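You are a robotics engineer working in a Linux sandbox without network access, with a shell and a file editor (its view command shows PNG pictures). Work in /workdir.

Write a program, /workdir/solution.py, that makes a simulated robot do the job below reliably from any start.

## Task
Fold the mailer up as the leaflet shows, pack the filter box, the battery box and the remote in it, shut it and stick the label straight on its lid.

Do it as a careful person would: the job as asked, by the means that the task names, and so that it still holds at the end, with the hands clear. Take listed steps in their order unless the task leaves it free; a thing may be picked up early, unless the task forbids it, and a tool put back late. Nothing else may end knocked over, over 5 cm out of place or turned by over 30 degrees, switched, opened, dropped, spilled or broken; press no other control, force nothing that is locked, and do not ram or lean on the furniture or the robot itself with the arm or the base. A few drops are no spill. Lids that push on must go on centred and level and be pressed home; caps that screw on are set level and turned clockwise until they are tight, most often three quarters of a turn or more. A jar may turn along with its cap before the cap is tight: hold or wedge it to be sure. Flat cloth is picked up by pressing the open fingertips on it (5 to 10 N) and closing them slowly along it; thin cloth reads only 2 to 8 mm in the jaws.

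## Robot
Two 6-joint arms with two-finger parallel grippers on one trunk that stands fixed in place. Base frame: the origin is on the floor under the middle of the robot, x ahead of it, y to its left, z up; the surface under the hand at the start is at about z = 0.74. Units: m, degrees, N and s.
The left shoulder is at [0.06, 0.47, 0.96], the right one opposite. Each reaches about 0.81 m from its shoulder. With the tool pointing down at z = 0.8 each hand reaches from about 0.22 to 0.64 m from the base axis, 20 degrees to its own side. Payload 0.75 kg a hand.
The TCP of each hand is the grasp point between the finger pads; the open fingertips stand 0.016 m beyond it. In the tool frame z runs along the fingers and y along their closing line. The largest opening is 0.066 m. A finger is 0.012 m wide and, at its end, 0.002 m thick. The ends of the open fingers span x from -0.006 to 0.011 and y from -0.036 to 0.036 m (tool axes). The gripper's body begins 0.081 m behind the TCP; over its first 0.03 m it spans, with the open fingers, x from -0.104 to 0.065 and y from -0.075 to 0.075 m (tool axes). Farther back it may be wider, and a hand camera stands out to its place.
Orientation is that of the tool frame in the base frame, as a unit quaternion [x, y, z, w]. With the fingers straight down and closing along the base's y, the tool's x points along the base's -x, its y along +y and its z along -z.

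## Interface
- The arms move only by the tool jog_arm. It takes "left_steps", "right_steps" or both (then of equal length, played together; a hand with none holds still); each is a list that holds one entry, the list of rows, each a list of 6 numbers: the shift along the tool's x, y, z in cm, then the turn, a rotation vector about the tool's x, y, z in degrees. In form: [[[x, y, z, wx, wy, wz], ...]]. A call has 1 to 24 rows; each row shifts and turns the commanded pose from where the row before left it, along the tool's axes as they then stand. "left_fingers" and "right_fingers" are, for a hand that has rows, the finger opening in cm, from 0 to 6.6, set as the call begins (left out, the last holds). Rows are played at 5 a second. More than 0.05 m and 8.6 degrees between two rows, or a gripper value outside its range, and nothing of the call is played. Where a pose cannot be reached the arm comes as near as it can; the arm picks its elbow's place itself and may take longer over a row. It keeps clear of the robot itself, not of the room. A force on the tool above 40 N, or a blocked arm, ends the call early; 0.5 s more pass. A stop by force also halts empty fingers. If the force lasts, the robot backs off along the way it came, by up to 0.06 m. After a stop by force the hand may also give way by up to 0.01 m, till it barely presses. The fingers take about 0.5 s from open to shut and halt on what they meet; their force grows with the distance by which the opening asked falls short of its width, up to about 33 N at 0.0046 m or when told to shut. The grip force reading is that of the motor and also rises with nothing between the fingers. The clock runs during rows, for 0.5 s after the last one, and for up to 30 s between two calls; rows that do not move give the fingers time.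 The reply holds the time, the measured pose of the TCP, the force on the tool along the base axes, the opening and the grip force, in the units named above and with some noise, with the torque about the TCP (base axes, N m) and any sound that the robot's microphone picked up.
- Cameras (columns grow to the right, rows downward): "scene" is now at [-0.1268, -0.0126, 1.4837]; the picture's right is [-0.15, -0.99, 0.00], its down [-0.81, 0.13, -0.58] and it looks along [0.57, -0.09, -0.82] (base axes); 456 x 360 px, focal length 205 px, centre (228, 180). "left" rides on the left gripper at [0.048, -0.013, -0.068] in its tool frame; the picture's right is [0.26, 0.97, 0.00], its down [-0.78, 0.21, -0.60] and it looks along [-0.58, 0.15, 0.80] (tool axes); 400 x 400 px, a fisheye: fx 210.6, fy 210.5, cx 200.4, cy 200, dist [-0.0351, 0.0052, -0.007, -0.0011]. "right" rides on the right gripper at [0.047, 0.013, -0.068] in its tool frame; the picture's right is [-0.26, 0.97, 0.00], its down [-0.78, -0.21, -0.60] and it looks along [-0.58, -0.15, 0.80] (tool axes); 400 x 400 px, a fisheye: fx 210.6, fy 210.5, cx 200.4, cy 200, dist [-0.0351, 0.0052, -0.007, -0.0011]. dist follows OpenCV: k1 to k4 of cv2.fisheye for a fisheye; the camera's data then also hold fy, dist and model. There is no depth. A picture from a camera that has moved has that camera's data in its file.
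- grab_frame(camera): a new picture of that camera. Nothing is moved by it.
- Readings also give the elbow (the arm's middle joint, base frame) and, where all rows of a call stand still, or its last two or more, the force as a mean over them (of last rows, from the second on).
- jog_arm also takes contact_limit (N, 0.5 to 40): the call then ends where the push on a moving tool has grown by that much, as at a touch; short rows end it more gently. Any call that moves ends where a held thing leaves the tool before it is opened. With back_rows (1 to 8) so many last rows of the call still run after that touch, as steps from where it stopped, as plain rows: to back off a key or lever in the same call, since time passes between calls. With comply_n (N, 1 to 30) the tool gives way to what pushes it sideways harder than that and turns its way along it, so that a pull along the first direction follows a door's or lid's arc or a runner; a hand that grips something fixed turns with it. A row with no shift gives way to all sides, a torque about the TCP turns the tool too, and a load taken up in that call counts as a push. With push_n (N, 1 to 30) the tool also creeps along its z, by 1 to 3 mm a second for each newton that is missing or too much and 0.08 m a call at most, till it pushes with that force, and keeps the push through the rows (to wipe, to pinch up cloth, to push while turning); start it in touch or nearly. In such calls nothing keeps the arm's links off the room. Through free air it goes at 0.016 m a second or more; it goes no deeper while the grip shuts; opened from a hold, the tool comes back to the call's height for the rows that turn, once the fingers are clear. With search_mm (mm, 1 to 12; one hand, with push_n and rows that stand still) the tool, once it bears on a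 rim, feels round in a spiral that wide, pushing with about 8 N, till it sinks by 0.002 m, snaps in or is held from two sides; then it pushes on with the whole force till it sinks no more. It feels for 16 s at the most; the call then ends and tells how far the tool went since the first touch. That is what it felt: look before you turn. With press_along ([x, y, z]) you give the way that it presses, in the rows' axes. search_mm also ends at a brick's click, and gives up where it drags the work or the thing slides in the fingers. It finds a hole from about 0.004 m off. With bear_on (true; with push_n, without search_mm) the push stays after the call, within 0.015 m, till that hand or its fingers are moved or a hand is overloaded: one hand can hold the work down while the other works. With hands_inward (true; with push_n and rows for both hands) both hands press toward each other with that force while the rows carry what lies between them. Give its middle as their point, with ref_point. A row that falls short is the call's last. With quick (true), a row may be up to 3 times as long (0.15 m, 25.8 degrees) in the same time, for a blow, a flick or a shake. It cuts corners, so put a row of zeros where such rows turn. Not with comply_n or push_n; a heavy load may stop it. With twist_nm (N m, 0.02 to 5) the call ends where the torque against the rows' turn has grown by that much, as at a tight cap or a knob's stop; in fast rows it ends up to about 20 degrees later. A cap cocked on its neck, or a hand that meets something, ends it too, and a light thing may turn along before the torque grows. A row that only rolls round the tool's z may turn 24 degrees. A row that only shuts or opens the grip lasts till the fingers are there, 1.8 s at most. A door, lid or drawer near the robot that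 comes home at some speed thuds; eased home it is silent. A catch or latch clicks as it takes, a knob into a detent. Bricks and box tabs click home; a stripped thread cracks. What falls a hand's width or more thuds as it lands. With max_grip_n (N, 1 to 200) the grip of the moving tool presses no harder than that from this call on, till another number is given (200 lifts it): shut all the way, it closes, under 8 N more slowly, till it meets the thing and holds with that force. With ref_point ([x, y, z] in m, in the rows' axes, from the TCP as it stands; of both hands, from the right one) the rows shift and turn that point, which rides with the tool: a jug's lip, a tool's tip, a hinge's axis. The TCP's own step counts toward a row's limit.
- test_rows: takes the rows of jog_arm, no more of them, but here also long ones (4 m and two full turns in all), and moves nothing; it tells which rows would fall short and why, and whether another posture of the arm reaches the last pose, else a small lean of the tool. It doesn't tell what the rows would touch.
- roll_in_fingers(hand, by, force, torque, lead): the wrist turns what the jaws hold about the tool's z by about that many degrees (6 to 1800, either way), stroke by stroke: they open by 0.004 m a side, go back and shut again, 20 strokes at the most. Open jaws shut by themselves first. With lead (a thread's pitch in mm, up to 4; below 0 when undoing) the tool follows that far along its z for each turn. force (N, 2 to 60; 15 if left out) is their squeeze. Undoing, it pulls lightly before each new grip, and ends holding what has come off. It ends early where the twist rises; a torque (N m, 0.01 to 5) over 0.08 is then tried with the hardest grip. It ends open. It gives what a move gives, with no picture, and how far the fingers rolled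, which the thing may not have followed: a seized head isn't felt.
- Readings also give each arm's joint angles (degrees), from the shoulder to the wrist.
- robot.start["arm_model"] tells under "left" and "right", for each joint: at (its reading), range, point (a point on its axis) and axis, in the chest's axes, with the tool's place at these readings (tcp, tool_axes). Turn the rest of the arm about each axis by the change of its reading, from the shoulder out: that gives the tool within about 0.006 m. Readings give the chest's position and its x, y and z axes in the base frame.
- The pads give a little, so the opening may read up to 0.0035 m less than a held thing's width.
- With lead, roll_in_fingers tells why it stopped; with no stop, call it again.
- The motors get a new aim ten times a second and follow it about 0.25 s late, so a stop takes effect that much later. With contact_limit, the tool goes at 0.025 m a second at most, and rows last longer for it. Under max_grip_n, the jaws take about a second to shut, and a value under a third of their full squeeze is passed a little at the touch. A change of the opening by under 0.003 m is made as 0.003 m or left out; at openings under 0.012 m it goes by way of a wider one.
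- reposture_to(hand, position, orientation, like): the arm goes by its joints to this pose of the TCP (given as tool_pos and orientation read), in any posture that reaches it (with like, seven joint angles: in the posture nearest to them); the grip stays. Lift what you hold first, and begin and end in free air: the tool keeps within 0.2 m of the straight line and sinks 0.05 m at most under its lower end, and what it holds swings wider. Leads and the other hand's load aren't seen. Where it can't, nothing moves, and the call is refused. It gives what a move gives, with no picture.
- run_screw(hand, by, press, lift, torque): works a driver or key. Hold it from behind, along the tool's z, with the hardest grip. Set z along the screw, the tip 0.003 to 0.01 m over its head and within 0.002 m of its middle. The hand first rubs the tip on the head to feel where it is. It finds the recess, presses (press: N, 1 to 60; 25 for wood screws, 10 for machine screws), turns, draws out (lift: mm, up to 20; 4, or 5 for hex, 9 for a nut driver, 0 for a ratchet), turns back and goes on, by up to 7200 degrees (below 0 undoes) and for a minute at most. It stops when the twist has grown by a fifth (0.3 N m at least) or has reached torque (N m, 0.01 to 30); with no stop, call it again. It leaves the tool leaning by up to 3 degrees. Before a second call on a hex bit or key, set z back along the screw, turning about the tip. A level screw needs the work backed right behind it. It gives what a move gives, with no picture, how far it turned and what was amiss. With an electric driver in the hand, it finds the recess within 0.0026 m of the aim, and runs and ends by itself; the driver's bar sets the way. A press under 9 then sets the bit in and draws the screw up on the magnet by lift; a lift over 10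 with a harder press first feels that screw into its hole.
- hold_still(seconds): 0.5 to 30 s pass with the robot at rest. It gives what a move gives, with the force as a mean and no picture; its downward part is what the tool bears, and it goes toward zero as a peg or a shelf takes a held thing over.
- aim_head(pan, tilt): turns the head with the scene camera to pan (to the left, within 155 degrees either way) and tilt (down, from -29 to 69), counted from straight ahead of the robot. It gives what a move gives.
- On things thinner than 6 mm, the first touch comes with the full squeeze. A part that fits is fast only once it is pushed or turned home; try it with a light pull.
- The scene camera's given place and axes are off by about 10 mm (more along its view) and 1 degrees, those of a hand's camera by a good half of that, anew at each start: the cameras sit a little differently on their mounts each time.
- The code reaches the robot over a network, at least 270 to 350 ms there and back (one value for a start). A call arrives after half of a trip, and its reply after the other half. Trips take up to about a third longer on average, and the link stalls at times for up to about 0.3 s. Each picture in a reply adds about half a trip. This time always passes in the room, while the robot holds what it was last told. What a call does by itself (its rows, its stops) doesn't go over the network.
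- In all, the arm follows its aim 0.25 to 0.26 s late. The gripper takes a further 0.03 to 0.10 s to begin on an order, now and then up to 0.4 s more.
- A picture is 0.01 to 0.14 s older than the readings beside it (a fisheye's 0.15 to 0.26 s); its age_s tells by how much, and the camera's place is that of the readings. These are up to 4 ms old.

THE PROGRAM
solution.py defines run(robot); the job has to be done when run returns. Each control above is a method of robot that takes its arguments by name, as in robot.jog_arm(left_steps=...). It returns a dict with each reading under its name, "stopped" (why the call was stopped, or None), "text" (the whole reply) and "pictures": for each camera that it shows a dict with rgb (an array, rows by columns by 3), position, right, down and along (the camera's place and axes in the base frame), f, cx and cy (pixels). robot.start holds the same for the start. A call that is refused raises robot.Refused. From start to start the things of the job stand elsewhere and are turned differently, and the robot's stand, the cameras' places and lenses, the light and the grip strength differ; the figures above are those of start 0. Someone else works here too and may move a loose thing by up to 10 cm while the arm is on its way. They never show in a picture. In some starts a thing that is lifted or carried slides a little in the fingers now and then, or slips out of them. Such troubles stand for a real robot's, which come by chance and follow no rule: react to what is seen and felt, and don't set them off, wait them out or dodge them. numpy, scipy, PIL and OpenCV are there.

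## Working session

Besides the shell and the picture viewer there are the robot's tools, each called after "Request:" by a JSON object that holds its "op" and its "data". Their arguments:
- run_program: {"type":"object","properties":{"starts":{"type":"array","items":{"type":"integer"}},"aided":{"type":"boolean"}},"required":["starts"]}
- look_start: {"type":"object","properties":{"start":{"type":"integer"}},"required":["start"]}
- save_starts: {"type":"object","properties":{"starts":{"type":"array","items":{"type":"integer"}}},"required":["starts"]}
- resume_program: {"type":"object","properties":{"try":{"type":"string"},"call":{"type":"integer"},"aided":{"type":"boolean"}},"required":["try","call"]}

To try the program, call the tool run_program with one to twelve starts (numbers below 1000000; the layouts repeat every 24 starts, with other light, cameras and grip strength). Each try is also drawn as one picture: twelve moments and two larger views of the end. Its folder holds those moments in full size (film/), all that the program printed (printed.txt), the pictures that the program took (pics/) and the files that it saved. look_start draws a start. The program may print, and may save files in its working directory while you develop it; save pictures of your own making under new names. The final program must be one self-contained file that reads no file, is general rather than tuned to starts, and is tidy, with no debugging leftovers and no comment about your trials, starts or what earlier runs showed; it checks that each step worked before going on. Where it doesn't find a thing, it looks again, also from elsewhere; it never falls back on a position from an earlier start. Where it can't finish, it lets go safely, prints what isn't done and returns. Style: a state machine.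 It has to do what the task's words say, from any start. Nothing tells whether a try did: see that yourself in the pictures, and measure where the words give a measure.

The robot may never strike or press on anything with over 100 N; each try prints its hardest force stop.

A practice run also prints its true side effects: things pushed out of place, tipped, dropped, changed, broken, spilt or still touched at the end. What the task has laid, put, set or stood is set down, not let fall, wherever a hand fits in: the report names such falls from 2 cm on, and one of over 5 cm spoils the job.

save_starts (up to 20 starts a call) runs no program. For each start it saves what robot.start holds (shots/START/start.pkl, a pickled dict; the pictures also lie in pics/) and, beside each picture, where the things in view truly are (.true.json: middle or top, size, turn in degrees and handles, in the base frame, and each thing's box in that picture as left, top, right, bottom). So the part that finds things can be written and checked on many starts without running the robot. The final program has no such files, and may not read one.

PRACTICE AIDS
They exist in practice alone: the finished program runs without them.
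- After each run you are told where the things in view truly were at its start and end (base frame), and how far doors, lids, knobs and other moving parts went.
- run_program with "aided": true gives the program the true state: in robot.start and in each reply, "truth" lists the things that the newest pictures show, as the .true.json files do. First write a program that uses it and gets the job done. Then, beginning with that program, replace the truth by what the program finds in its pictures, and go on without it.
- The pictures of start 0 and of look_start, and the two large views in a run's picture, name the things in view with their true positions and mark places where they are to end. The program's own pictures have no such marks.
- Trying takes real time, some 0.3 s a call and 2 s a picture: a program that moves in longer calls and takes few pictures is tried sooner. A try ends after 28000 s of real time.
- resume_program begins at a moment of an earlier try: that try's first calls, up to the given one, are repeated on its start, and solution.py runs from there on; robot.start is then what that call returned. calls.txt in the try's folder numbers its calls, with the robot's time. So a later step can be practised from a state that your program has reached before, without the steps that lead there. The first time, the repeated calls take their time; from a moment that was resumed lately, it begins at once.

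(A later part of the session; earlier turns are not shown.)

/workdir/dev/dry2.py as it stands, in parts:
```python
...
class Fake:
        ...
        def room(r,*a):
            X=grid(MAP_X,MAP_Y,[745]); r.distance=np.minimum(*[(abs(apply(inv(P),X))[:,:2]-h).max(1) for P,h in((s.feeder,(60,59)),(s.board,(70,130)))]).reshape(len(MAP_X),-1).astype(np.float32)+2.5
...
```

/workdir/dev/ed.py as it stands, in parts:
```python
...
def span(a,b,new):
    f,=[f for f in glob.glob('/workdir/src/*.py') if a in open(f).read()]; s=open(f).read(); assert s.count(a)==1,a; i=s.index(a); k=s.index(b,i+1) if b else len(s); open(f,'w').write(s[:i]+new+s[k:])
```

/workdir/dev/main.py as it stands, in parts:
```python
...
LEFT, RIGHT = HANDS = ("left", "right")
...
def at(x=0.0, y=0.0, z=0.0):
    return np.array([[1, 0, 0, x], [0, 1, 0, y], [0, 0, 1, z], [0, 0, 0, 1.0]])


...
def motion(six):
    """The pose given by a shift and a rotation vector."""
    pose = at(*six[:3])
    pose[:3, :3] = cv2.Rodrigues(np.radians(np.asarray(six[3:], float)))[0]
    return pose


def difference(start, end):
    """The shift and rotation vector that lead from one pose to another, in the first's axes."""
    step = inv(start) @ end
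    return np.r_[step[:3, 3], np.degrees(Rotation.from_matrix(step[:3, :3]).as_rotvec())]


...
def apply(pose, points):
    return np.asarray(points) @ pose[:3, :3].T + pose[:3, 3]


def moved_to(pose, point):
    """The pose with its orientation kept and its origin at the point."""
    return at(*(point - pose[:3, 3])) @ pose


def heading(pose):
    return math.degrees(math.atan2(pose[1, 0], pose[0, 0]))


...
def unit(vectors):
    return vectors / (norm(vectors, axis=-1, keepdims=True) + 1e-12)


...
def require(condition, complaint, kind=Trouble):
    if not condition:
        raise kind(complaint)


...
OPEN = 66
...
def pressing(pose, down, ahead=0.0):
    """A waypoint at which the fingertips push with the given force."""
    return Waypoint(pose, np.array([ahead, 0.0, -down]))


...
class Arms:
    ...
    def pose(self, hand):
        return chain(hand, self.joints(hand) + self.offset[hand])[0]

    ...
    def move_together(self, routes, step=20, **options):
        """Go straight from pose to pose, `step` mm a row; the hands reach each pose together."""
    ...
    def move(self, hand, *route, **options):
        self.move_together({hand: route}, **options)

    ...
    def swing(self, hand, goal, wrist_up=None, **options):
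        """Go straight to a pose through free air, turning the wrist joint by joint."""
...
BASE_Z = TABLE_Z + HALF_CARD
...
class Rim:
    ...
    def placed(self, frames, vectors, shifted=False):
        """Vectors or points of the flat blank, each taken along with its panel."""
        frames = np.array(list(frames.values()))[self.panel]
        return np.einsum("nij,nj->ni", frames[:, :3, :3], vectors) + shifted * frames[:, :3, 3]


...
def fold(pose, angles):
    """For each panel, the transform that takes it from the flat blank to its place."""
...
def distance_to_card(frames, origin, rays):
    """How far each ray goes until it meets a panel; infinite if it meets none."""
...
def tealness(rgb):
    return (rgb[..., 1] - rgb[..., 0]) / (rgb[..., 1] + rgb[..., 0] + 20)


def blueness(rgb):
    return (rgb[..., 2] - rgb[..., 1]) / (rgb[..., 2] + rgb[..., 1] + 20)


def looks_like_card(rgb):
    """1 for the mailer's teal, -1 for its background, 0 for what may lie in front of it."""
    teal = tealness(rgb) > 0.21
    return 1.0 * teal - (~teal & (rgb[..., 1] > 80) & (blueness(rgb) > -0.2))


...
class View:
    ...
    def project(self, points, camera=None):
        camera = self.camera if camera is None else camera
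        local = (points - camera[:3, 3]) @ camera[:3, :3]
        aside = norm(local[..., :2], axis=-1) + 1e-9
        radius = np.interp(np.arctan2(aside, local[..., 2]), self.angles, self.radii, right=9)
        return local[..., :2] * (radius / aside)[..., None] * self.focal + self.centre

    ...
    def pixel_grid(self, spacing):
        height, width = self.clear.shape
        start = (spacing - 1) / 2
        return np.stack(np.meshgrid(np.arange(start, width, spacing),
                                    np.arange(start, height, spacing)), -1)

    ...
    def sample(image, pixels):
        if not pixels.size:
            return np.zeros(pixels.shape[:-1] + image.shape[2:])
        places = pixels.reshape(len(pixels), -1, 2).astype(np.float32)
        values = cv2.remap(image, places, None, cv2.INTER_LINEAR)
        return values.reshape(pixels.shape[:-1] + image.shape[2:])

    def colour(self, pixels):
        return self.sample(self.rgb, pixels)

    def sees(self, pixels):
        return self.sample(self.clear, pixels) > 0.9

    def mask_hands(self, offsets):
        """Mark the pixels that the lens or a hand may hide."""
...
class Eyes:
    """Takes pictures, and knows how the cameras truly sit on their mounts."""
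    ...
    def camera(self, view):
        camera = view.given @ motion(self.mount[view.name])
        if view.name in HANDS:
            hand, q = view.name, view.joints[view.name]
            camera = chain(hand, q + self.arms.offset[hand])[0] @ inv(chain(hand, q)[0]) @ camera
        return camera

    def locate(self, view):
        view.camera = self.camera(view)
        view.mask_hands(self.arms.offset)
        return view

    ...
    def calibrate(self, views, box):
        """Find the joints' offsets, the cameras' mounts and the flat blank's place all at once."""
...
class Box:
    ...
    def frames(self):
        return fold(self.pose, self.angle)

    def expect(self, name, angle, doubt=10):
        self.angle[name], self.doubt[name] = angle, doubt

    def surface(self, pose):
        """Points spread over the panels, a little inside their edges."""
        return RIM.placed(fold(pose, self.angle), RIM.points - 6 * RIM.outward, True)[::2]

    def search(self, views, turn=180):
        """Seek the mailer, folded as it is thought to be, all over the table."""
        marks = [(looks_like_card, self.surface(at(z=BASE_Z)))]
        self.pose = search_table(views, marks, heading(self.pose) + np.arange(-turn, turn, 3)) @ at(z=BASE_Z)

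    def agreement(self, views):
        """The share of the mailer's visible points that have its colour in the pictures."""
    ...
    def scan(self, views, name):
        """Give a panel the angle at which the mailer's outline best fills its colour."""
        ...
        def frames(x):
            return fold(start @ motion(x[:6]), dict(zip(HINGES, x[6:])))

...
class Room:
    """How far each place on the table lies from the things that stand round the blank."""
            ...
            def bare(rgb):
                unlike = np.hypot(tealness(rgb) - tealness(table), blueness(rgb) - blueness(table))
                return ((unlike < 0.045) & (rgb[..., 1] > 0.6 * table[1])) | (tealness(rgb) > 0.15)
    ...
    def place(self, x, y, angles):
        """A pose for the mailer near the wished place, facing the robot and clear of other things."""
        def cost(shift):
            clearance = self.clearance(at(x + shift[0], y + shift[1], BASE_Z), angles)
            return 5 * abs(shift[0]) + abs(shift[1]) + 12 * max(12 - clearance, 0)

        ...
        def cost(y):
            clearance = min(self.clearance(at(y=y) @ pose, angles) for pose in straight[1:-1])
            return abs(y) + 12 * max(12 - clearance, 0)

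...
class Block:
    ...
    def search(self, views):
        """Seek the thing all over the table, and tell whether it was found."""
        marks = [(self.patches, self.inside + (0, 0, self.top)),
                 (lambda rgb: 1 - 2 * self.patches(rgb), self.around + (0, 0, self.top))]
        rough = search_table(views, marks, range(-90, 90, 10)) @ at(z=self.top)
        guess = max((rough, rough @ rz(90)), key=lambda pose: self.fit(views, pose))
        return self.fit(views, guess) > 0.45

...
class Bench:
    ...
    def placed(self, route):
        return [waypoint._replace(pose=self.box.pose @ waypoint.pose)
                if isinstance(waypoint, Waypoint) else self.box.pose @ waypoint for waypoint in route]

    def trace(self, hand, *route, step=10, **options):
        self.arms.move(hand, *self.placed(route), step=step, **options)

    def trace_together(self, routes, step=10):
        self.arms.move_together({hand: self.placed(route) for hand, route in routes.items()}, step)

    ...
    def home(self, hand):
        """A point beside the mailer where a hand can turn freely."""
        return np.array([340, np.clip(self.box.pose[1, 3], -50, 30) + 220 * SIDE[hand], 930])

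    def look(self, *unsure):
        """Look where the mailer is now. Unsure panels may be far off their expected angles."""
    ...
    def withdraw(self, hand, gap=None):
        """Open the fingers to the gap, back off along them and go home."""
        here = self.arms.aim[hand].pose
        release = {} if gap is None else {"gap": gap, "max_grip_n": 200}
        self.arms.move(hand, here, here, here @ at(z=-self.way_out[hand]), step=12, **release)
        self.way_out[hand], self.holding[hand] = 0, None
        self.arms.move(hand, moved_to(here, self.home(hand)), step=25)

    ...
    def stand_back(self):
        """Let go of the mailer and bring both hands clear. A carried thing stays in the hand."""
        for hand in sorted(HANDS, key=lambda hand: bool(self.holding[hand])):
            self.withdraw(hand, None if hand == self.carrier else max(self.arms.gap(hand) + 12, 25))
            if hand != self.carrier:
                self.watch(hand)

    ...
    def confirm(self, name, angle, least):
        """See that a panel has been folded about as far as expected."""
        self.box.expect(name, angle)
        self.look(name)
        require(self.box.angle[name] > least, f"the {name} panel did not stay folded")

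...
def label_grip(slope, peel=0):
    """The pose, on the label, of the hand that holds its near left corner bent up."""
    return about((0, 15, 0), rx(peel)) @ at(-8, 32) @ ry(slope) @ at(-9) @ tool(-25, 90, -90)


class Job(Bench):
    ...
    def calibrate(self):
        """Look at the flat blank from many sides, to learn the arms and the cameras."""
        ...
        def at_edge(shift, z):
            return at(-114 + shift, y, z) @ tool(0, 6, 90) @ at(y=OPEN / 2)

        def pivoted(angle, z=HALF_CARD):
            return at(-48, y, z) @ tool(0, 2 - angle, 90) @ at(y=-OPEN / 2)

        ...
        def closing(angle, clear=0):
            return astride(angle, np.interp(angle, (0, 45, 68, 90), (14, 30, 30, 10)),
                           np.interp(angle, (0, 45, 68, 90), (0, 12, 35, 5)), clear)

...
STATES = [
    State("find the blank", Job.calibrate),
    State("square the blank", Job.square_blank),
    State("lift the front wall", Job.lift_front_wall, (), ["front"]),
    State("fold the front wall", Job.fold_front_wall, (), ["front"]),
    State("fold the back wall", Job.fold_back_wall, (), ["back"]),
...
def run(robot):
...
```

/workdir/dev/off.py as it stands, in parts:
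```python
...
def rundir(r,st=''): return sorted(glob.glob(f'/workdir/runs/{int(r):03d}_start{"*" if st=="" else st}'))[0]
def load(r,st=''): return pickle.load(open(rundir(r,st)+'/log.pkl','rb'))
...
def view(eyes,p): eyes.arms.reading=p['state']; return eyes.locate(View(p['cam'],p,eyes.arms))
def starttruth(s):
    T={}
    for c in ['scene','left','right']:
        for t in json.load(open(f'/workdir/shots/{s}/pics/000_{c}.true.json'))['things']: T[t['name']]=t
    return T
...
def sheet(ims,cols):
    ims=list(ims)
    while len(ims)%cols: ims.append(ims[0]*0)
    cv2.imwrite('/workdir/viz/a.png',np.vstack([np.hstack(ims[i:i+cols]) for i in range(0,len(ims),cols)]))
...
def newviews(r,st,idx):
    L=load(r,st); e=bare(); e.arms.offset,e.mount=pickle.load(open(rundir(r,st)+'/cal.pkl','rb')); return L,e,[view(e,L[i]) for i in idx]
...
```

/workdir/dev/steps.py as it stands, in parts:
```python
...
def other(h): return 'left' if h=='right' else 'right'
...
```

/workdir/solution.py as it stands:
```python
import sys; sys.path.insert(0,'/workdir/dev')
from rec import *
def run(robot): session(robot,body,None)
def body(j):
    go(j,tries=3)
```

Request:
{"op": "save_starts", "data": {"starts": [100,101,102,103,104,105,106,107,108,109,110,111,112,113,114,115,116,117,118,119]}}

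```text
shots/100: start.pkl, pics/000_scene.true.json, pics/000_right.true.json, pics/000_left.true.json
shots/101: start.pkl, pics/000_scene.true.json, pics/000_right.true.json, pics/000_left.true.json
shots/102: start.pkl, pics/000_scene.true.json, pics/000_right.true.json, pics/000_left.true.json
shots/103: start.pkl, pics/000_scene.true.json, pics/000_right.true.json, pics/000_left.true.json
shots/104: start.pkl, pics/000_scene.true.json, pics/000_right.true.json, pics/000_left.true.json
shots/105: start.pkl, pics/000_scene.true.json, pics/000_right.true.json, pics/000_left.true.json
shots/106: start.pkl, pics/000_scene.true.json, pics/000_right.true.json, pics/000_left.true.json
shots/107: start.pkl, pics/000_scene.true.json, pics/000_right.true.json, pics/000_left.true.json
shots/108: start.pkl, pics/000_scene.true.json, pics/000_right.true.json, pics/000_left.true.json
shots/109: start.pkl, pics/000_scene.true.json, pics/000_right.true.json, pics/000_left.true.json
shots/110: start.pkl, pics/000_scene.true.json, pics/000_right.true.json, pics/000_left.true.json
shots/111: start.pkl, pics/000_scene.true.json, pics/000_right.true.json, pics/000_left.true.json
shots/112: start.pkl, pics/000_scene.true.json, pics/000_right.true.json, pics/000_left.true.json
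shots/113: start.pkl, pics/000_scene.true.json, pics/000_right.true.json, pics/000_left.true.json
shots/114: start.pkl, pics/000_scene.true.json, pics/000_right.true.json, pics/000_left.true.json
shots/115: start.pkl, pics/000_scene.true.json, pics/000_right.true.json, pics/000_left.true.json
shots/116: start.pkl, pics/000_scene.true.json, pics/000_right.true.json, pics/000_left.true.json
shots/117: start.pkl, pics/000_scene.true.json, pics/000_right.true.json, pics/000_left.true.json
shots/118: start.pkl, pics/000_scene.true.json, pics/000_right.true.json, pics/000_left.true.json
shots/119: start.pkl, pics/000_scene.true.json, pics/000_right.true.json, pics/000_left.true.json
```

```bash
cd /workdir; dev/py <<'E'
for r,sts in ((74,(3,4,5,7,9,11,15,16,19,20,22,23)),(76,(24,25,26,30,32,34,36,37,38,41,42,45))):
  for st in sts:
    L,e,V=newviews(r,st,range(18)); P=[p['box'] for p in L if 'box' in p][0]['pose']
    o=f'{st:2d}'
    for c in Eyes.CAMERAS:
        out=[]
        for pts in (RIM.points-10*RIM.outward,(RIM.points+12*RIM.outward)[~RIM.creased]):
            out.append(np.vstack([v.colour(u)[v.sees(u)] for v in V if v.name==c for u in [v.project(apply(P,pts))]]))
        a,b=(np.median(x,axis=0) for x in out)
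        o+=f' |{a[1]:3.0f} {b[1]:3.0f} t{100*tealness(a):.0f} {100*tealness(b):.0f} b{100*blueness(a):.0f} {100*blueness(b):.0f}'
    lf=[p['truth']['mailer leaflet'] for p in L if 'mailer leaflet' in p['truth']]
    print(o, lf and (1000*np.subtract(lf[-1]['centre'],lf[0]['centre'])).round()[:2])
print(starttruth(18).get('mailer leaflet'),starttruth(114).get('mailer leaflet'))
sheet([cv2.resize(cv2.imread(f'shots/{s}/pics/000_scene.png'),(228,180)) for s in range(100,120)],5)
E
```

```text
 3 |149 168 t30 10 b1 5 |136 158 t29 9 b-2 2 |140 155 t32 11 b1 5 [0. 0.]
 4 | 97 112 t26 6 b-2 2 |103 119 t32 12 b0 5 |104 115 t32 13 b0 4 []
 5 |104 115 t28 9 b-1 2 |104 115 t28 8 b-3 2 |105 114 t29 9 b-2 2 []
 7 |100 112 t30 12 b2 6 |109 124 t30 9 b0 5 |105 117 t31 11 b1 5 [0. 0.]
 9 |117 131 t31 13 b3 7 |118 132 t31 12 b3 6 |121 131 t32 13 b3 6 [0. 0.]
11 |104 117 t29 9 b1 5 |106 116 t30 10 b2 6 |105 114 t32 11 b2 6 [0. 0.]
15 |113 129 t28 8 b-0 3 |111 128 t30 10 b-1 3 |122 138 t30 9 b0 4 [0. 0.]
16 |108 125 t28 8 b-3 2 | 97 109 t32 13 b-1 3 |106 120 t33 13 b1 5 []
19 |110 126 t31 11 b1 5 |105 115 t32 15 b2 5 |115 128 t33 12 b-1 4 [0. 0.]
20 |102 109 t30 12 b0 3 |115 127 t30 12 b0 4 |108 117 t33 13 b1 5 [0. 0.]
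22 |108 126 t28 8 b-0 4 |139 158 t29 10 b-3 0 |111 123 t30 9 b-3 1 [0. 0.]
23 |118 133 t30 11 b-1 3 |143 160 t31 12 b-1 3 |142 156 t31 11 b-1 3 [0. 0.]
24 |114 130 t27 8 b-1 2 |110 124 t30 10 b-1 3 |101 111 t29 10 b-2 2 [0. 0.]
25 |100 115 t32 12 b3 7 |103 116 t32 13 b2 6 |100 111 t31 11 b-0 4 [0. 0.]
26 |100 115 t31 11 b1 5 | 96 108 t30 11 b-1 4 |102 117 t31 11 b1 5 [0. 0.]
30 | 92 100 t30 10 b3 7 |100 111 t35 16 b5 9 |107 115 t32 13 b3 7 [0. 0.]
32 | 90  99 t30 11 b0 4 |108 118 t31 13 b1 4 |103 118 t31 11 b0 4 [0. 0.]
34 |113 125 t31 11 b0 4 |117 130 t31 13 b0 3 |109 119 t30 10 b-0 4 [0. 0.]
36 |112 118 t28 13 b-1 -0 |100 115 t28 9 b-2 1 |110 119 t29 10 b-2 1 [0. 0.]
37 |108 116 t29 10 b2 6 |110 124 t29 10 b1 5 |115 123 t33 13 b1 4 []
38 |104 117 t24 5 b-5 -1 |116 132 t31 13 b-2 1 |108 117 t30 10 b-3 1 []
41 |108 116 t30 13 b-3 -1 | 99 114 t30 11 b-3 1 |104 109 t30 10 b-3 0 [0. 0.]
42 |112 125 t30 10 b2 6 |108 122 t30 12 b1 5 |113 124 t31 12 b2 5 [0. 0.]
45 | 88 102 t28 10 b-1 2 |108 123 t32 12 b-1 3 | 92 102 t31 11 b-1 2 [0. 0.]
None None[ WARN:0@9.916] global loadsave.cpp:275 findDecoder imread_('shots/100/pics/000_scene.png'): can't open/read file: check file path/integrity
Traceback (most recent call last):
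  File "<stdin>", line 15, in <module>
cv2.error: OpenCV(4.12.0) /io/opencv/modules/imgproc/src/resize.cpp:4208: error: (-215:Assertion failed) !ssize.empty() in function 'resize'
```

View /workdir/viz/a.png

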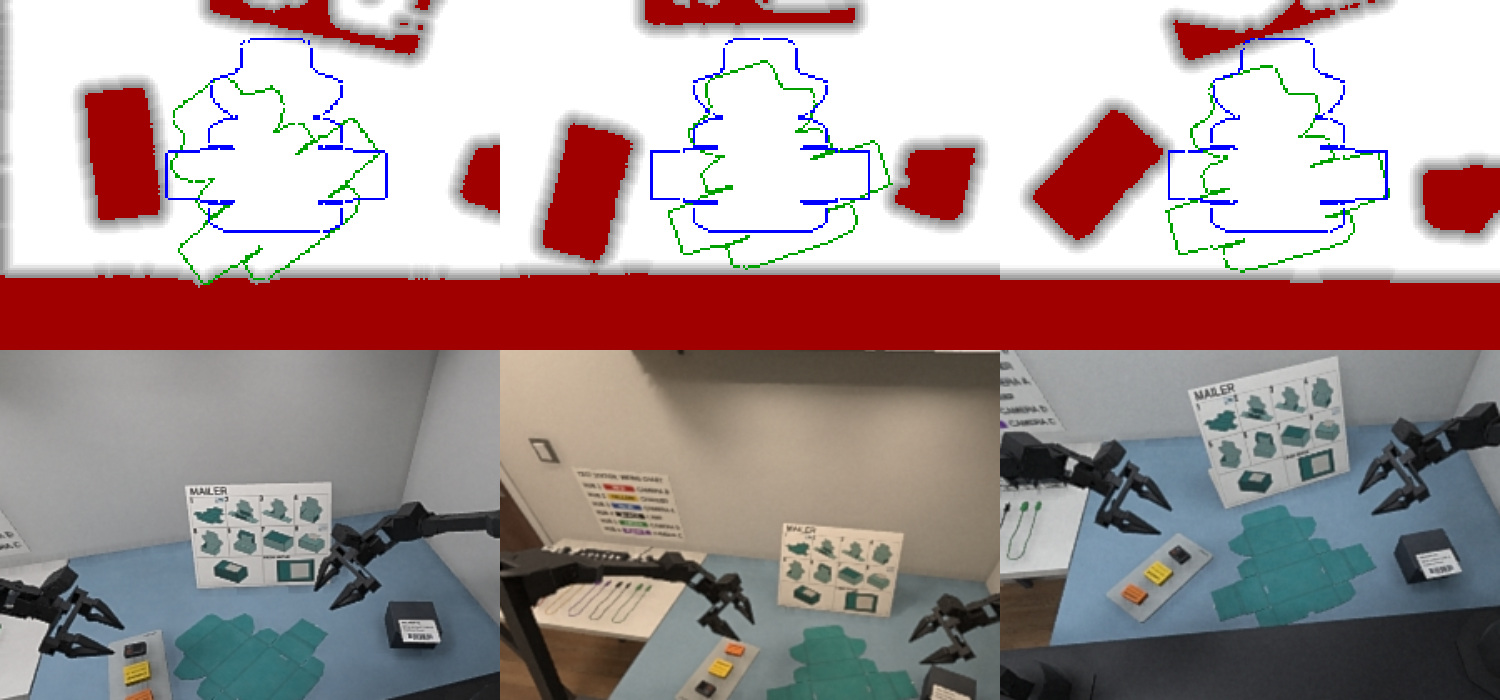

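```bash
cd /workdir; dev/py <<'E'
L,e,V=newviews(76,38,[27,28,29]); ims=[]
P=L[26]['box']['pose']
for v in V:
    im=v.rgb[...,::-1].astype(np.uint8).copy(); u=v.project(apply(P,RIM.points-6*RIM.outward)); w=looks_like_card(v.colour(u))*v.sees(u)
    print((w>0).sum(),(w<0).sum())
    for a,k in zip(u,w):
        if k: cv2.circle(im,tuple(a.astype(int)),0 if k>0 else 1,(0,255,0) if k>0 else (0,0,255),-1)
    ims.append(cv2.resize(im,(450,450)))
sheet(ims,3)
old=main.require
for st in (42,41,38):
    L=load(76,st); e=bare(); V=[view(e,L[i]) for i in range(18)]; b=Box(); b.search(V); print(b.pose[:2,3],heading(b.pose),L[17]['truth']['mailer']['centre'],L[17]['truth']['mailer']['yaw'],L[2]['truth']['mailer']['centre'])
    ref=main.refine
    def r(*a):
        o=ref(*a); print('  n',len(o[2]),(abs(o[2])<1).sum()); return o
    main.refine=r
    try: e.calibrate(V,b)
    except Trouble as t: print(t)
    main.refine=ref
    print(e.mount,e.arms.offset,b.pose[:2,3]); print(pickle.load(open(rundir(76,st)+'/cal.pkl','rb')) if st==42 else '')
E
```

```text
206 125
286 0
228 3
[425.   5.] -90.0 [0.354, -0.057, 0.741] -74.0 [0.354, -0.057, 0.741]
  n 363 362
  n 357 351
  n 1492 1149
the cameras could not be calibrated
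{'scene': array([ -6.51, -13.67,   2.39,   0.94,   0.64,  -0.38]), 'left': array([-1.87,  1.97, -1.58, -0.22, -0.46,  0.02]), 'right': array([ 0.21,  2.41, -1.61, -0.24, -0.08, -0.3 ])} {'left': array([-2.36, -0.31, -0.32,  2.97,  2.16, -1.08]), 'right': array([ 0.3 ,  0.01,  0.1 ,  4.32,  3.95, -1.77])} [411.3   -5.63]
({'left': array([-0.83, -0.24, -0.01,  2.67,  2.39, -1.62]), 'right': array([-1.69, -0.21, -0.09,  4.72,  3.12, -1.21])}, {'scene': array([ -2.18,   2.92, -11.36,   0.39,   0.26,   0.04]), 'left': array([-1.5 ,  2.38, -1.66, -0.05, -0.58, -0.03]), 'right': array([-0.25,  2.3 , -1.62, -0.25,  0.12, -0.18])})
[330. -55.] 18.0 [0.328, -0.048, 0.741] -72.0 [0.328, -0.048, 0.741]
  n 368 367
  n 360 356
  n 3950 3827
{'scene': array([-1.29,  9.03,  5.71, -0.85,  0.92,  0.42]), 'left': array([ 2.17,  2.  ,  1.06,  0.05,  0.01, -0.09]), 'right': array([ 0.81,  4.76,  1.05,  0.53, -0.18,  0.24])} {'left': array([-0.29,  0.3 , -0.15,  0.51,  0.38,  2.74]), 'right': array([-0.45, -0.24,  0.43,  1.49, -0.42, -0.96])} [327.25 -47.38]

[340. -65.] 18.0 [0.35, -0.061, 0.741] -71.0 [0.35, -0.061, 0.741]
  n 358 356
  n 366 269
  n 3929 3761
{'scene': array([ 0.72, -5.56,  9.53, -0.01, -0.19, -1.42]), 'left': array([-2.47,  5.74, -2.2 ,  0.29,  0.81,  0.08]), 'right': array([-5.56, -0.39,  6.79,  0.28,  0.31,  0.71])} {'left': array([ 0.98,  0.37, -0.3 , -3.31, -0.53,  0.79]), 'right': array([ 0.76,  0.3 , -0.09, -2.  , -1.62,  0.44])} [353.6  -59.13]
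```

View /workdir/viz/a.png

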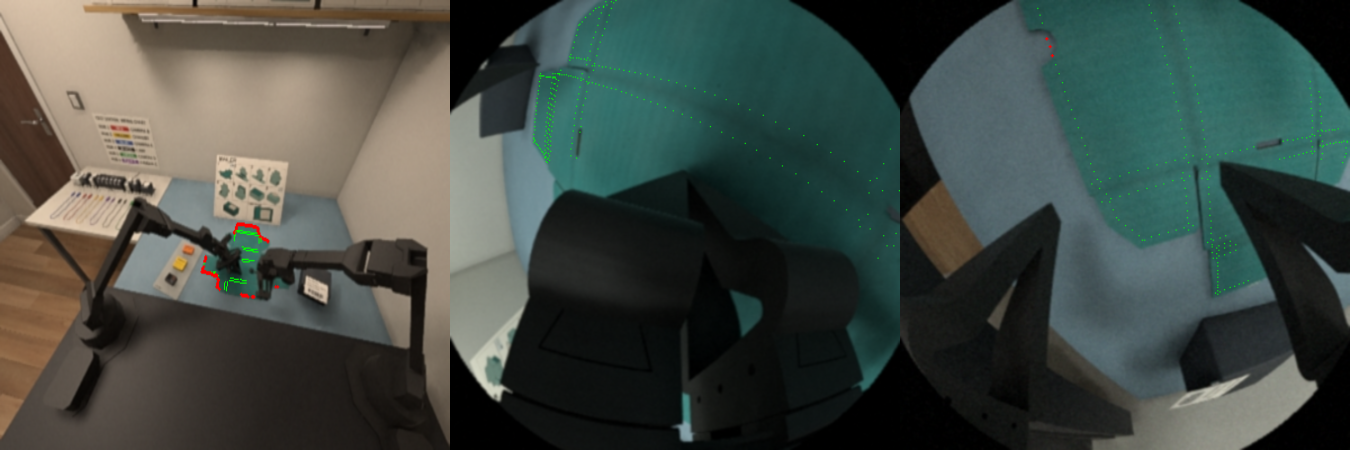

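```bash
cd /workdir; dev/ed <<'E'
sub('''        self.normals = np.tile((0, 0, 1), (len(self.points), 1))
''','''        self.normals = np.tile((0, 0, 1), (len(self.points), 1))
        self.well_inside = np.vstack([0.6 * part + 0.4 * part.mean(axis=0) for part in points])
''')
sub('''CELL = 5.0
''','''CARD_COLOUR = np.array([54, 112, 112])
CELL = 5.0
''')
sub('''        self.rgb = cv2.GaussianBlur(np.asarray(picture["rgb"], np.float32), (0, 0), 0.7)
''','''        self.raw = cv2.GaussianBlur(np.asarray(picture["rgb"], np.float32), (0, 0), 0.7)
        self.rgb = self.raw
''')
sub('''knows how the cameras truly sit on their mounts."""''','''knows the cameras' colour casts and how they truly sit on their mounts."""''')
sub('''        self.mount = {name: np.zeros(6) for name in self.CAMERAS}
''','''        self.mount = {name: np.zeros(6) for name in self.CAMERAS}
        self.gains = {name: np.ones(3) for name in self.CAMERAS}
''')
sub('''        view.mask_hands(self.arms.offset)
''','''        view.rgb = view.raw * self.gains[view.name].astype(np.float32)
        view.mask_hands(self.arms.offset)
''')
sub('''    def find_mount(self''','''    def balance(self, views, box):
        """Set each camera's colours so that the flat blank looks the same in all."""
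        points = apply(box.pose, RIM.well_inside)
        for name in self.CAMERAS:
            colours = np.vstack([view.sample(view.raw, pixels)[view.sees(pixels)] for view in views
                                 if view.name == name for pixels in [view.project(points)]])
            require(len(colours) > 50, f"the {name} camera does not see the blank")
            self.gains[name] = CARD_COLOUR / np.maximum(np.median(colours, axis=0), 1)

    def find_mount(self''')
sub('''        fingers = {hand: self.find_mount(''','''        self.balance(views, box)
        fingers = {hand: self.find_mount(''')
sub('> 80 * len(views), "the cameras','> 110 * len(views), "the cameras')
sub('''        marks = [(looks_like_card, self.surface(at(z=BASE_Z)))]
''','''        marks = [(looks_like_card, RIM.placed(fold(at(z=BASE_Z), self.angle), RIM.well_inside, True))]
''')
span('''    def scan(self, views, name):''','''    def fit(self, views, unsure):''','''    def scan(self, views, name):
        """Give a panel the angle at which the mailer's outline best fills its colour."""
        filling = card_filling(views)

        def score(angle):
            return filling(fold(self.pose, {**self.angle, name: angle})) - 0.1 * abs(angle - self.angle[name])

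        self.expect(name, max([self.angle[name], *range(-12, 127, 6)], key=score))

''')
sub('''def match_card(view''','''def card_filling(views):
    """A function that tells how much card, less background, placed panels cover in the pictures."""
    seen = []
    for view in views:
        pixels = view.pixel_grid(5 if view.name in HANDS else 3).reshape(-1, 2)
        votes = looks_like_card(view.colour(pixels)) * view.sees(pixels)
        seen.append((view.camera[:3, 3], view.rays(pixels[votes != 0]), votes[votes != 0]))
    return lambda frames: sum(votes @ np.isfinite(distance_to_card(frames, origin, rays))
                              for origin, rays, votes in seen)


def match_card(view''')
sub('''            if elsewhere.agreement(views) > self.box.agreement(views) + 0.04:
''','''            filling = card_filling(views)
            if filling(elsewhere.frames()) > 1.02 * filling(self.box.frames()):
''')
span('''        def cost(y):
            clearance = min(''','''        aside = at(y=min(''','''        def cost(y):
            return abs(y) + sum(max(35 - self.clearance(at(y=y) @ pose, angles), 0) ** 2
                                for pose in straight[1:-1]) / 10

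''')
span('''        self.trace_together({hand: [touch[hand], pressing(touch[hand], 10)]''','''        self.box.pose = goal
''','''        travel = {hand: ((goal - self.box.pose) @ touch[hand])[:3, 3] for hand in HANDS}
        push = {hand: 4 + 10 * norm(travel[hand]) / max(1, *map(norm, travel.values())) for hand in HANDS}
        drag = {hand: push[hand] * (0.45 * unit(travel[hand]) - (0, 0, 1)) for hand in HANDS}
        way = self.room.way(self.box.pose, goal, {})
        self.trace_together({hand: [touch[hand], pressing(touch[hand], push[hand])] for hand in HANDS}, 4)
        self.arms.move_together({hand: [Waypoint(place @ touch[hand], drag[hand]) for place in way]
                                 for hand in HANDS}, step=5)
''')
sub('''until it lies square before the robot."""''','''until it lies square before the robot.

        The finger that goes farther presses harder, so that the blank turns about the other.
        """''')
E
grep -h "lift_front_wall/confirm" runs/076_start*/out.txt | grep -o "front=.*" | xargs
for s in 24 25 26 30 32 34 36 41 42 45; do grep -A6 "== lift the front" runs/076_start$s/out.txt | grep -o "gap .*" | xargs echo $s; done
dev/py <<'E'
for r,sts in ((76,(38,42,24,25,26,30,32,34,36,37,41,45)),(74,(3,4,5,7,9,11,15,16,19,20,22,23))):
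  for st in sts:
    L=load(r,st); e=bare(); V=[view(e,L[i]) for i in range(18)]; b=Box(); b.search(V); m=L[17]['truth']['mailer']
    o=f"{st} {(b.pose[:2,3]-1000*np.array(m['centre'][:2])).round()} {heading(b.pose)-m['yaw']-90:.0f}"
    e.balance(V,b); e.arms.offset,e.mount=pickle.load(open(rundir(r,st)+'/cal.pkl','rb'))
    i=[i for i,p in enumerate(L) if p['tag'].startswith('lift_front_wall/approach')][0]
    b.pose=L[i-1]['box']['pose']; W=[view(e,p) for p in L[i:i+3]]
    t=time.time(); b.scan(W,'front'); t=time.time()-t
    b.pose=[p['box'] for p in L if 'box' in p][0]['pose']; R=Room([e.locate(v) for v in V],b); g=R.place(400,-20,{}); w=R.way(b.pose,g,{}); b.pose=L[i-1]['box']['pose']
    print(o,f'a{b.agreement(W):.2f} t{t:.1f}',e.gains['scene'],g[:2,3],'aside',round(w[1][1,3]-w[0][1,3]),[round(R.clearance(p,{})) for p in w])
E
```

```text
front=12 front=12 front=11 front=12 front=12 front=12 front=13 front=12 front=12
24 gap 60.2 gap 59.5
25 gap 64.5 gap 64.7
26 gap 65.0 gap 65.0
30 gap 65.3 gap 65.3
32 gap 50.2 gap 50.4 gap 60.1 gap 60.8
34 gap 65.3 gap 63.6
36 gap 64.6 gap 60.1
41 gap 64.4 gap 59.4
42 gap 65.0 gap 65.0
45 gap 60.8 gap 61.0
38 [-5.  1.] -1 a0.96 t0.5 [0.92 1.07 1.19] [400. -20.] aside 0 [20, 20, 30, 32, 35, 41, 48, 37, 37]
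42 [-9.  7.] -1 a0.96 t0.5 [0.99 1.   0.95] [400. -56.] aside -12 [25, 25, 37, 50, 49, 36, 28, 24, 12]
24 [2. 5.] -1 a0.97 t0.6 [0.91 0.98 1.01] [400. -20.] aside 0 [8, 8, 20, 29, 41, 52, 62, 66, 66]
25 [4. 2.] -1 a0.96 t0.6 [1.17 1.11 1.05] [400. -20.] aside -4 [7, 7, 23, 33, 48, 43, 35, 35, 31]
26 [-7.  0.] 0 a0.97 t0.6 [1.15 1.12 1.1 ] [400. -20.] aside 0 [11, 11, 23, 36, 42, 35, 28, 21, 21]
30 [-3.  1.] 0 a0.95 t0.5 [1.24 1.22 1.15] [400. -76.] aside -12 [24, 24, 39, 54, 47, 38, 30, 20, 12]
32 [ 5. -3.] 1 a0.96 t0.5 [1.24 1.23 1.23] [ 400. -132.] aside -4 [11, 11, 25, 38, 50, 40, 30, 19, 15]
34 [ 1. -9.] 4 a0.98 t0.6 [1.   0.99 0.99] [400. -20.] aside 0 [30, 30, 40, 50, 60, 65, 63, 61, 61]
36 [13. -8.] 1 a0.93 t0.6 [0.96 1.   1.03] [400. -12.] aside 24 [10, 8, 26, 24, 24, 19, 8, -6, 14]Traceback (most recent call last):
  File "<stdin>", line 7, in <module>
IndexError: list index out of range
```

```bash
cd /workdir; dev/ed <<'E'
span('''        straight = [start @ motion(share''','''def looks_yellow''','''        def stepped_aside(share):
            pose = start @ motion(share * difference(start, goal))
            costs = {y: abs(y) + max(35 - self.clearance(at(y=y) @ pose, angles), 0) ** 2 / 10
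                     for y in range(-40, 41, 2)}
            return at(y=min(costs, key=costs.get)) @ pose

        return [start, *map(stepped_aside, np.arange(1, 8) / 8), goal]


''')
span('''        for top in (21, 30):''','''        self.trace(LEFT, self.aim(LEFT), at(0, 50, 40)''','''        self.trace(RIGHT, at_edge(-5, -HALF_CARD), pressing(at_edge(-5, -HALF_CARD), 2),
                   pressing(at_edge(4, -HALF_CARD), 2, 4), step=2)
        pushed = (inv(self.box.pose) @ self.arms.pose(RIGHT) - at_edge(0, 0))[0, 3]
        self.box.pose = self.box.pose @ at(pushed)
        self.trace(RIGHT, pressing(pivoted(0), 3, 2), pressing(pivoted(0), 22, 4))
        require(self.arms.fingers(RIGHT, 0, force=15) > 55, "the fingers missed the front edge")
        self.trace(RIGHT, *[pressing(pivoted(angle), 22, 5) for angle in (*range(3, 34, 3), 33, 28, 23)],
                   pressing(pivoted(16), 12, 3))
        self.trace(RIGHT, pivoted(16), pivoted(16, 20), pivoted(10, 60), gap=OPEN, max_grip_n=200)
''')
sub('''the other lifts the edge.

        The first lift leaves the edge high enough for a deeper hold in the second.
        """''','''the other lifts the edge."""''')
sub('if self.box.angle["front"] > 12:','if self.box.angle["front"] > 10.5:')
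sub('self.confirm("front", 18, 12)','self.confirm("front", 14, 10.5)')
E
grep -A14 "== raise the left" runs/076_start24/out.txt | cut -c1-150 | head -16; grep -A14 "== shut" runs/076_start41/out.txt | cut -c1-150 | head -15;  for s in 24 25 26 30 32 34 36 42 45; do grep -A6 "== shut" runs/076_start$s/out.txt | grep gaps; done; grep -A6 "== raise the left" runs/076_start25/out.txt | cut -c1-150
```

```text
== raise the left wall call 221 t512
83 raise_side/approach (364,-14,-3) a93 e(5,-3,-1)
   gaps 0.0 1.9 d [2 2 0] [1 0 0]
86 raise_side/confirm (362,-13,-3) a97 e(5,-2,-1) back=73 lt=0[22] li=-0[-18]
86 raise_side/confirm (362,-13,-3) a96 e(5,-2,-1)
Trying to raise the left wall: the left outer panel did not stay folded.
89  (363,-12,-3) a95 e(5,-2,-1) front=83
89  (363,-12,-3) a95 e(5,-2,-1)
== raise the left wall call 248 t568
92 raise_side/hold/approach (362,-12,-3) a96 e(4,-2,-1) lt=0[17]
   right gap 1.9
95 raise_side/hold (361,-12,-3) a97 e(4,-1,-1) front=90
98 raise_side/approach (361,-13,-3) a94 e(4,-3,0)
   gaps 0.0 1.9 d [ 1 -1  2] [-1  1 -2]
101 raise_side/confirm (362,-12,-4) a95 e(4,-1,-1) lbe=91[98] lo=62[51] lt=43[49] li=20[7]
101 raise_side/confirm (362,-12,-4) a95 e(4,-1,-1)
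== shut the lid call 642 t1324
236 shut_lid/press/approach (368,1,14) a100 e(-1,-0,-1)
239 shut_lid/approach (369,4,15) a98 e(-0,3,-0) back=88[85] lid=-8[-1] tuck=63
   ! shut_lid stopped in row 17 (right hand): the force on the tool passed its limit at 47 N (the readings are from after the stop); the commanded pos
Trying to shut the lid: an arm was stopped: stopped in row 17 (right hand): the force on the tool passed its limit at 47 N (the readings are from afte
242  (370,4,15) a99 e(-2,1,-0) back=89 lid=9 tuck=60
242  (371,4,15) a99 e(-1,1,-0)
== shut the lid call 668 t1385
245 shut_lid/press/approach (371,4,14) a99 e(-1,1,-1)
248 shut_lid/approach (371,3,15) a100 e(-1,0,-0)
   ! shut_lid stopped in row 9 (right hand): the held thing left the tool; the commanded pose is now the measured one
   gaps 0.0 37.8 d [-1 -1 -1] [ 1 -1 -2]
251 shut_lid/confirm (371,5,15) a96 e(-1,1,-0) lid=91 tuck=88[95] lt=81 lw=89[95] rw=103[95]
251 shut_lid/confirm (371,5,15) a96 e(-1,1,-0)
== peel the label off call 699 t1457
   gaps 0.0 34.9 d [ 0 -1 -1] [ 2  0 -1]
   gaps 0.0 37.6 d [ 0  0 -1] [ 0 -1 -2]
   gaps 0.0 35.7 d [1 0 0] [ 1  0 -1]
   gaps 0.0 35.6 d [1 1 0] [ 1 -1 -2]
   gaps 0.0 36.7 d [-2 -2 -1] [-1 -1 -2]
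   gaps 0.0 36.7 d [-2  0 -3] [ 0 -2 -2]
   gaps 0.0 36.4 d [-1  1 -2] [ 0 -1 -2]
   gaps 0.0 36.0 d [-3 -3 -1] [ 0 -1 -1]
   gaps 0.0 36.5 d [ 0  1 -1] [ 0  0 -3]
== raise the left wall call 220 t509
83 raise_side/approach (365,-14,-2) a99 e(-4,-1,-1)
   gaps 0.0 1.8 d [ 2 -2  2] [ 1 -1 -1]
86 raise_side/confirm (364,-16,-2) a99 e(-4,-1,-1) lbe=97[102] lo=62[51] lt=47 li=16[6]
86 raise_side/confirm (364,-16,-2) a99 e(-4,-1,-1)
== roll the left wall in call 237 t542
89 roll_side/hold/approach (363,-14,-2) a99 e(-5,-0,-1) front=84 lo=50 lt=42[49]
```

```bash
cd /workdir; grep -A22 "== pick up the battery" runs/076_start30/out.txt | cut -c1-130 | head -18; dev/py <<'E'
L=load(76,30); last=None
for i,p in enumerate(L):
    t=p['truth'].get('battery box')
    if t and (t['centre'],t['yaw'])!=last and i<185: last=(t['centre'],t['yaw']); print(i,p['tag'][:20],last,t['tilt'])
E
dev/ed <<'E'
sub('''        self.arms.swing(hand, moved_to(self.box.pose @ target, self.home(hand)), gap=gap)
''','''        waiting = np.maximum(self.home(hand), (-np.inf, -np.inf, BASE_Z + near[2, 3]))
        self.arms.swing(hand, moved_to(self.box.pose @ target, waiting), gap=gap)
''')
sub('at(z=14) @ closing(start, 8), 40, gap)','at(z=14) @ closing(start, 8), 55, gap)')
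E
timeout 500 python dev/dry2.py '[0,8]' 2>&1 | tail -30 | cut -c1-200
```

```text
== pick up the battery box call 449 t990
158 pick_up/find/search batter q1.34 e[ 7 -5  0] -0 tilt0 moved[ 0  1  0  0  0 -2]
159 pick_up batter q1.00 e[ 7 -5 -1] -0 tilt0 moved[ 0  0 -1  0  0  0]
160 pick_up batter q0.99 e[ 7 -4  0] -0 tilt0 moved[0 0 0 0 0 0]
   left gap 55.6
   ! pick_up stopped in row 11 (left hand): the held thing left the tool; the commanded pose is now the measured one
== pack the battery box call 471 t1034
163 pack (364,26,-1) a99 e(6,-3,-1)
Trying to pack the battery box: the battery box slipped out of the fingers.
166  (363,25,-0) a99 e(5,-4,-0)
== pick up the battery box call 486 t1066
168 pick_up/find/search batter q1.31 e[ 7 -5  0] -1 tilt0 moved[-1 -1  0  0  0 -3]
169 pick_up batter q0.99 e[ 8 -5 -1] -1 tilt0 moved[ 1  0 -1  0  0  0]
170 pick_up batter q1.00 e[ 7 -4  0] -1 tilt0 moved[0 0 0 0 0 0]
   left gap 55.6
== pack the battery box call 504 t1103
173 pack (364,26,-1) a99 e(6,-3,-1)
173 pack batter q0.68 e[ 3 -5 -3] -1 tilt4 moved[ 0 -1  0  0  0  1]
0 calibrate/take ([0.293, 0.276, 0.756], 78.0) 0
161 pack/take ([0.292, 0.279, 0.756], 78.0) 0
171 pack/take ([0.373, 0.004, 0.835], -89.0) 4
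174 pack/take ([0.385, 0.003, 0.751], -91.0) 0
182 pick_up/hold/take ([0.385, 0.004, 0.752], -91.0) 0
fold_front_wall:1380/press:1189 l-table -1 rail @8 [0, 8]
fold_tuck:1601/sweep:1246/approach:1137 r-elbow -1  @0 [0]
fold_tuck:1601/sweep:1246/approach:1140 r-elbow -2  @0 [0]
peel_label:1661 r-feeder 4 f+ @0 [0, 8]
fold_front_wall:1389/withdraw:1146 l-table 2 rail @8 [8]
fold_back_wall:1409 l-turned -5 [  22.   12.  116. -117.  -65.  168.] @8 [8]
fold_back_wall:1415 l-turned -4 [  23.   16.  114. -117.  -63.  168.] @8 [8]
fold_back_wall:1417 l-turned -8 [  37.   52.   78. -106.  -51.  168.] @8 [8]
fold_back_wall:1418/pinch:1184/fingers:386 l-turned -8 [  37.   52.   78. -106.  -51.  168.] @8 [8]
fold_back_wall:1419 l-turned -7 [  38.   52.   79. -107.  -48.  168.] @8 [8]
raise_side:1463 l-sing 0  @8 [8]
raise_side:1466/withdraw:1146 l-sing 0  @8 [8]
pack:1586 l-elbow -2  @8 [8]
pack:1591 l-elbow -2  @8 [8]
```

```bash
cd /workdir; dev/ed <<'E'
sub('''        levels = np.round(points[:, 2] / 20)
        for level in np.unique(levels):
            layer = points[levels == level]
''','''        storeys = np.round(points[:, 2] / 20)
        for storey in np.unique(storeys):
            layer = points[storeys == storey]
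''')
sub('''        self.carrier = None

    def placed''','''        self.carrier = None
        self.taken_at = None

    def placed''')
sub('''    def find(self, hand, thing):''','''    def recover(self, unsure):
        """After a failed step, stand back and see how things are."""
        self.stand_back()
        if self.room:
            self.look(*unsure)

    def carry(self, hand, taken_at):
        self.carrier, self.taken_at, self.way_out[hand] = hand, taken_at, 0

    def put_back(self):
        """Set the carried thing down where it was taken from."""
        hand = self.carrier
        self.arms.swing(hand, at(z=150) @ self.taken_at)
        self.arms.move(hand, self.taken_at, step=8)
        self.carrier, self.way_out[hand] = None, 60
        self.withdraw(hand, OPEN)

    def find(self, hand, thing):''')
sub('''        self.carrier, self.way_out[LEFT] = LEFT, 0
''','''        self.carry(LEFT, thing.pose @ turned)
''')
sub('''        self.carrier, self.way_out[RIGHT] = RIGHT, 0
''','''        self.carry(RIGHT, label.pose @ label_grip(70))
''')
span('''def transition(job''','''def run(robot):''','''def trouble_in(name, action, *arguments):
    """Run an action. Returns the trouble that it met, or None."""
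    try:
        action(*arguments)
    except Trouble as trouble:
        print(f"Trying to {name}: {trouble}.")
        return trouble
    return None


def transition(job, index, failures):
    """Run one state and return the next: onward if it worked, else the same or the one before."""
    state = STATES[index]
    trouble = trouble_in(state.name, state.action, job, *state.arguments)
    if trouble is None:
        return index + 1
    failures[index] += 1
    trouble_in("stand back", job.recover, state.panels)
    return index - 1 if isinstance(trouble, Undone) else index


''')
sub('''    if index < len(STATES):
        print("Not''','''    if job.carrier:
        trouble_in("put back what is carried", job.put_back)
    if index < len(STATES):
        print("Not''')
sub('ATTEMPTS = 4','ATTEMPTS = 5')
E
cp dev/main.py solution.py; python -m pyflakes solution.py 2>&1 | head; python -c "import solution"; tail -14 solution.py
```

```text
python3.13: No module named pyflakes
    return index - 1 if isinstance(trouble, Undone) else index


def run(robot):
    job = Job(robot)
    index, failures = 0, Counter()
    while index < len(STATES) and failures[index] < ATTEMPTS:
        index = transition(job, index, failures)
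    if job.carrier:
        trouble_in("put back what is carried", job.put_back)
    if index < len(STATES):
        print("Not done:", "; ".join(state.name for state in STATES[index:]))
    else:
        print("The mailer is folded, packed, shut and labelled.")
```

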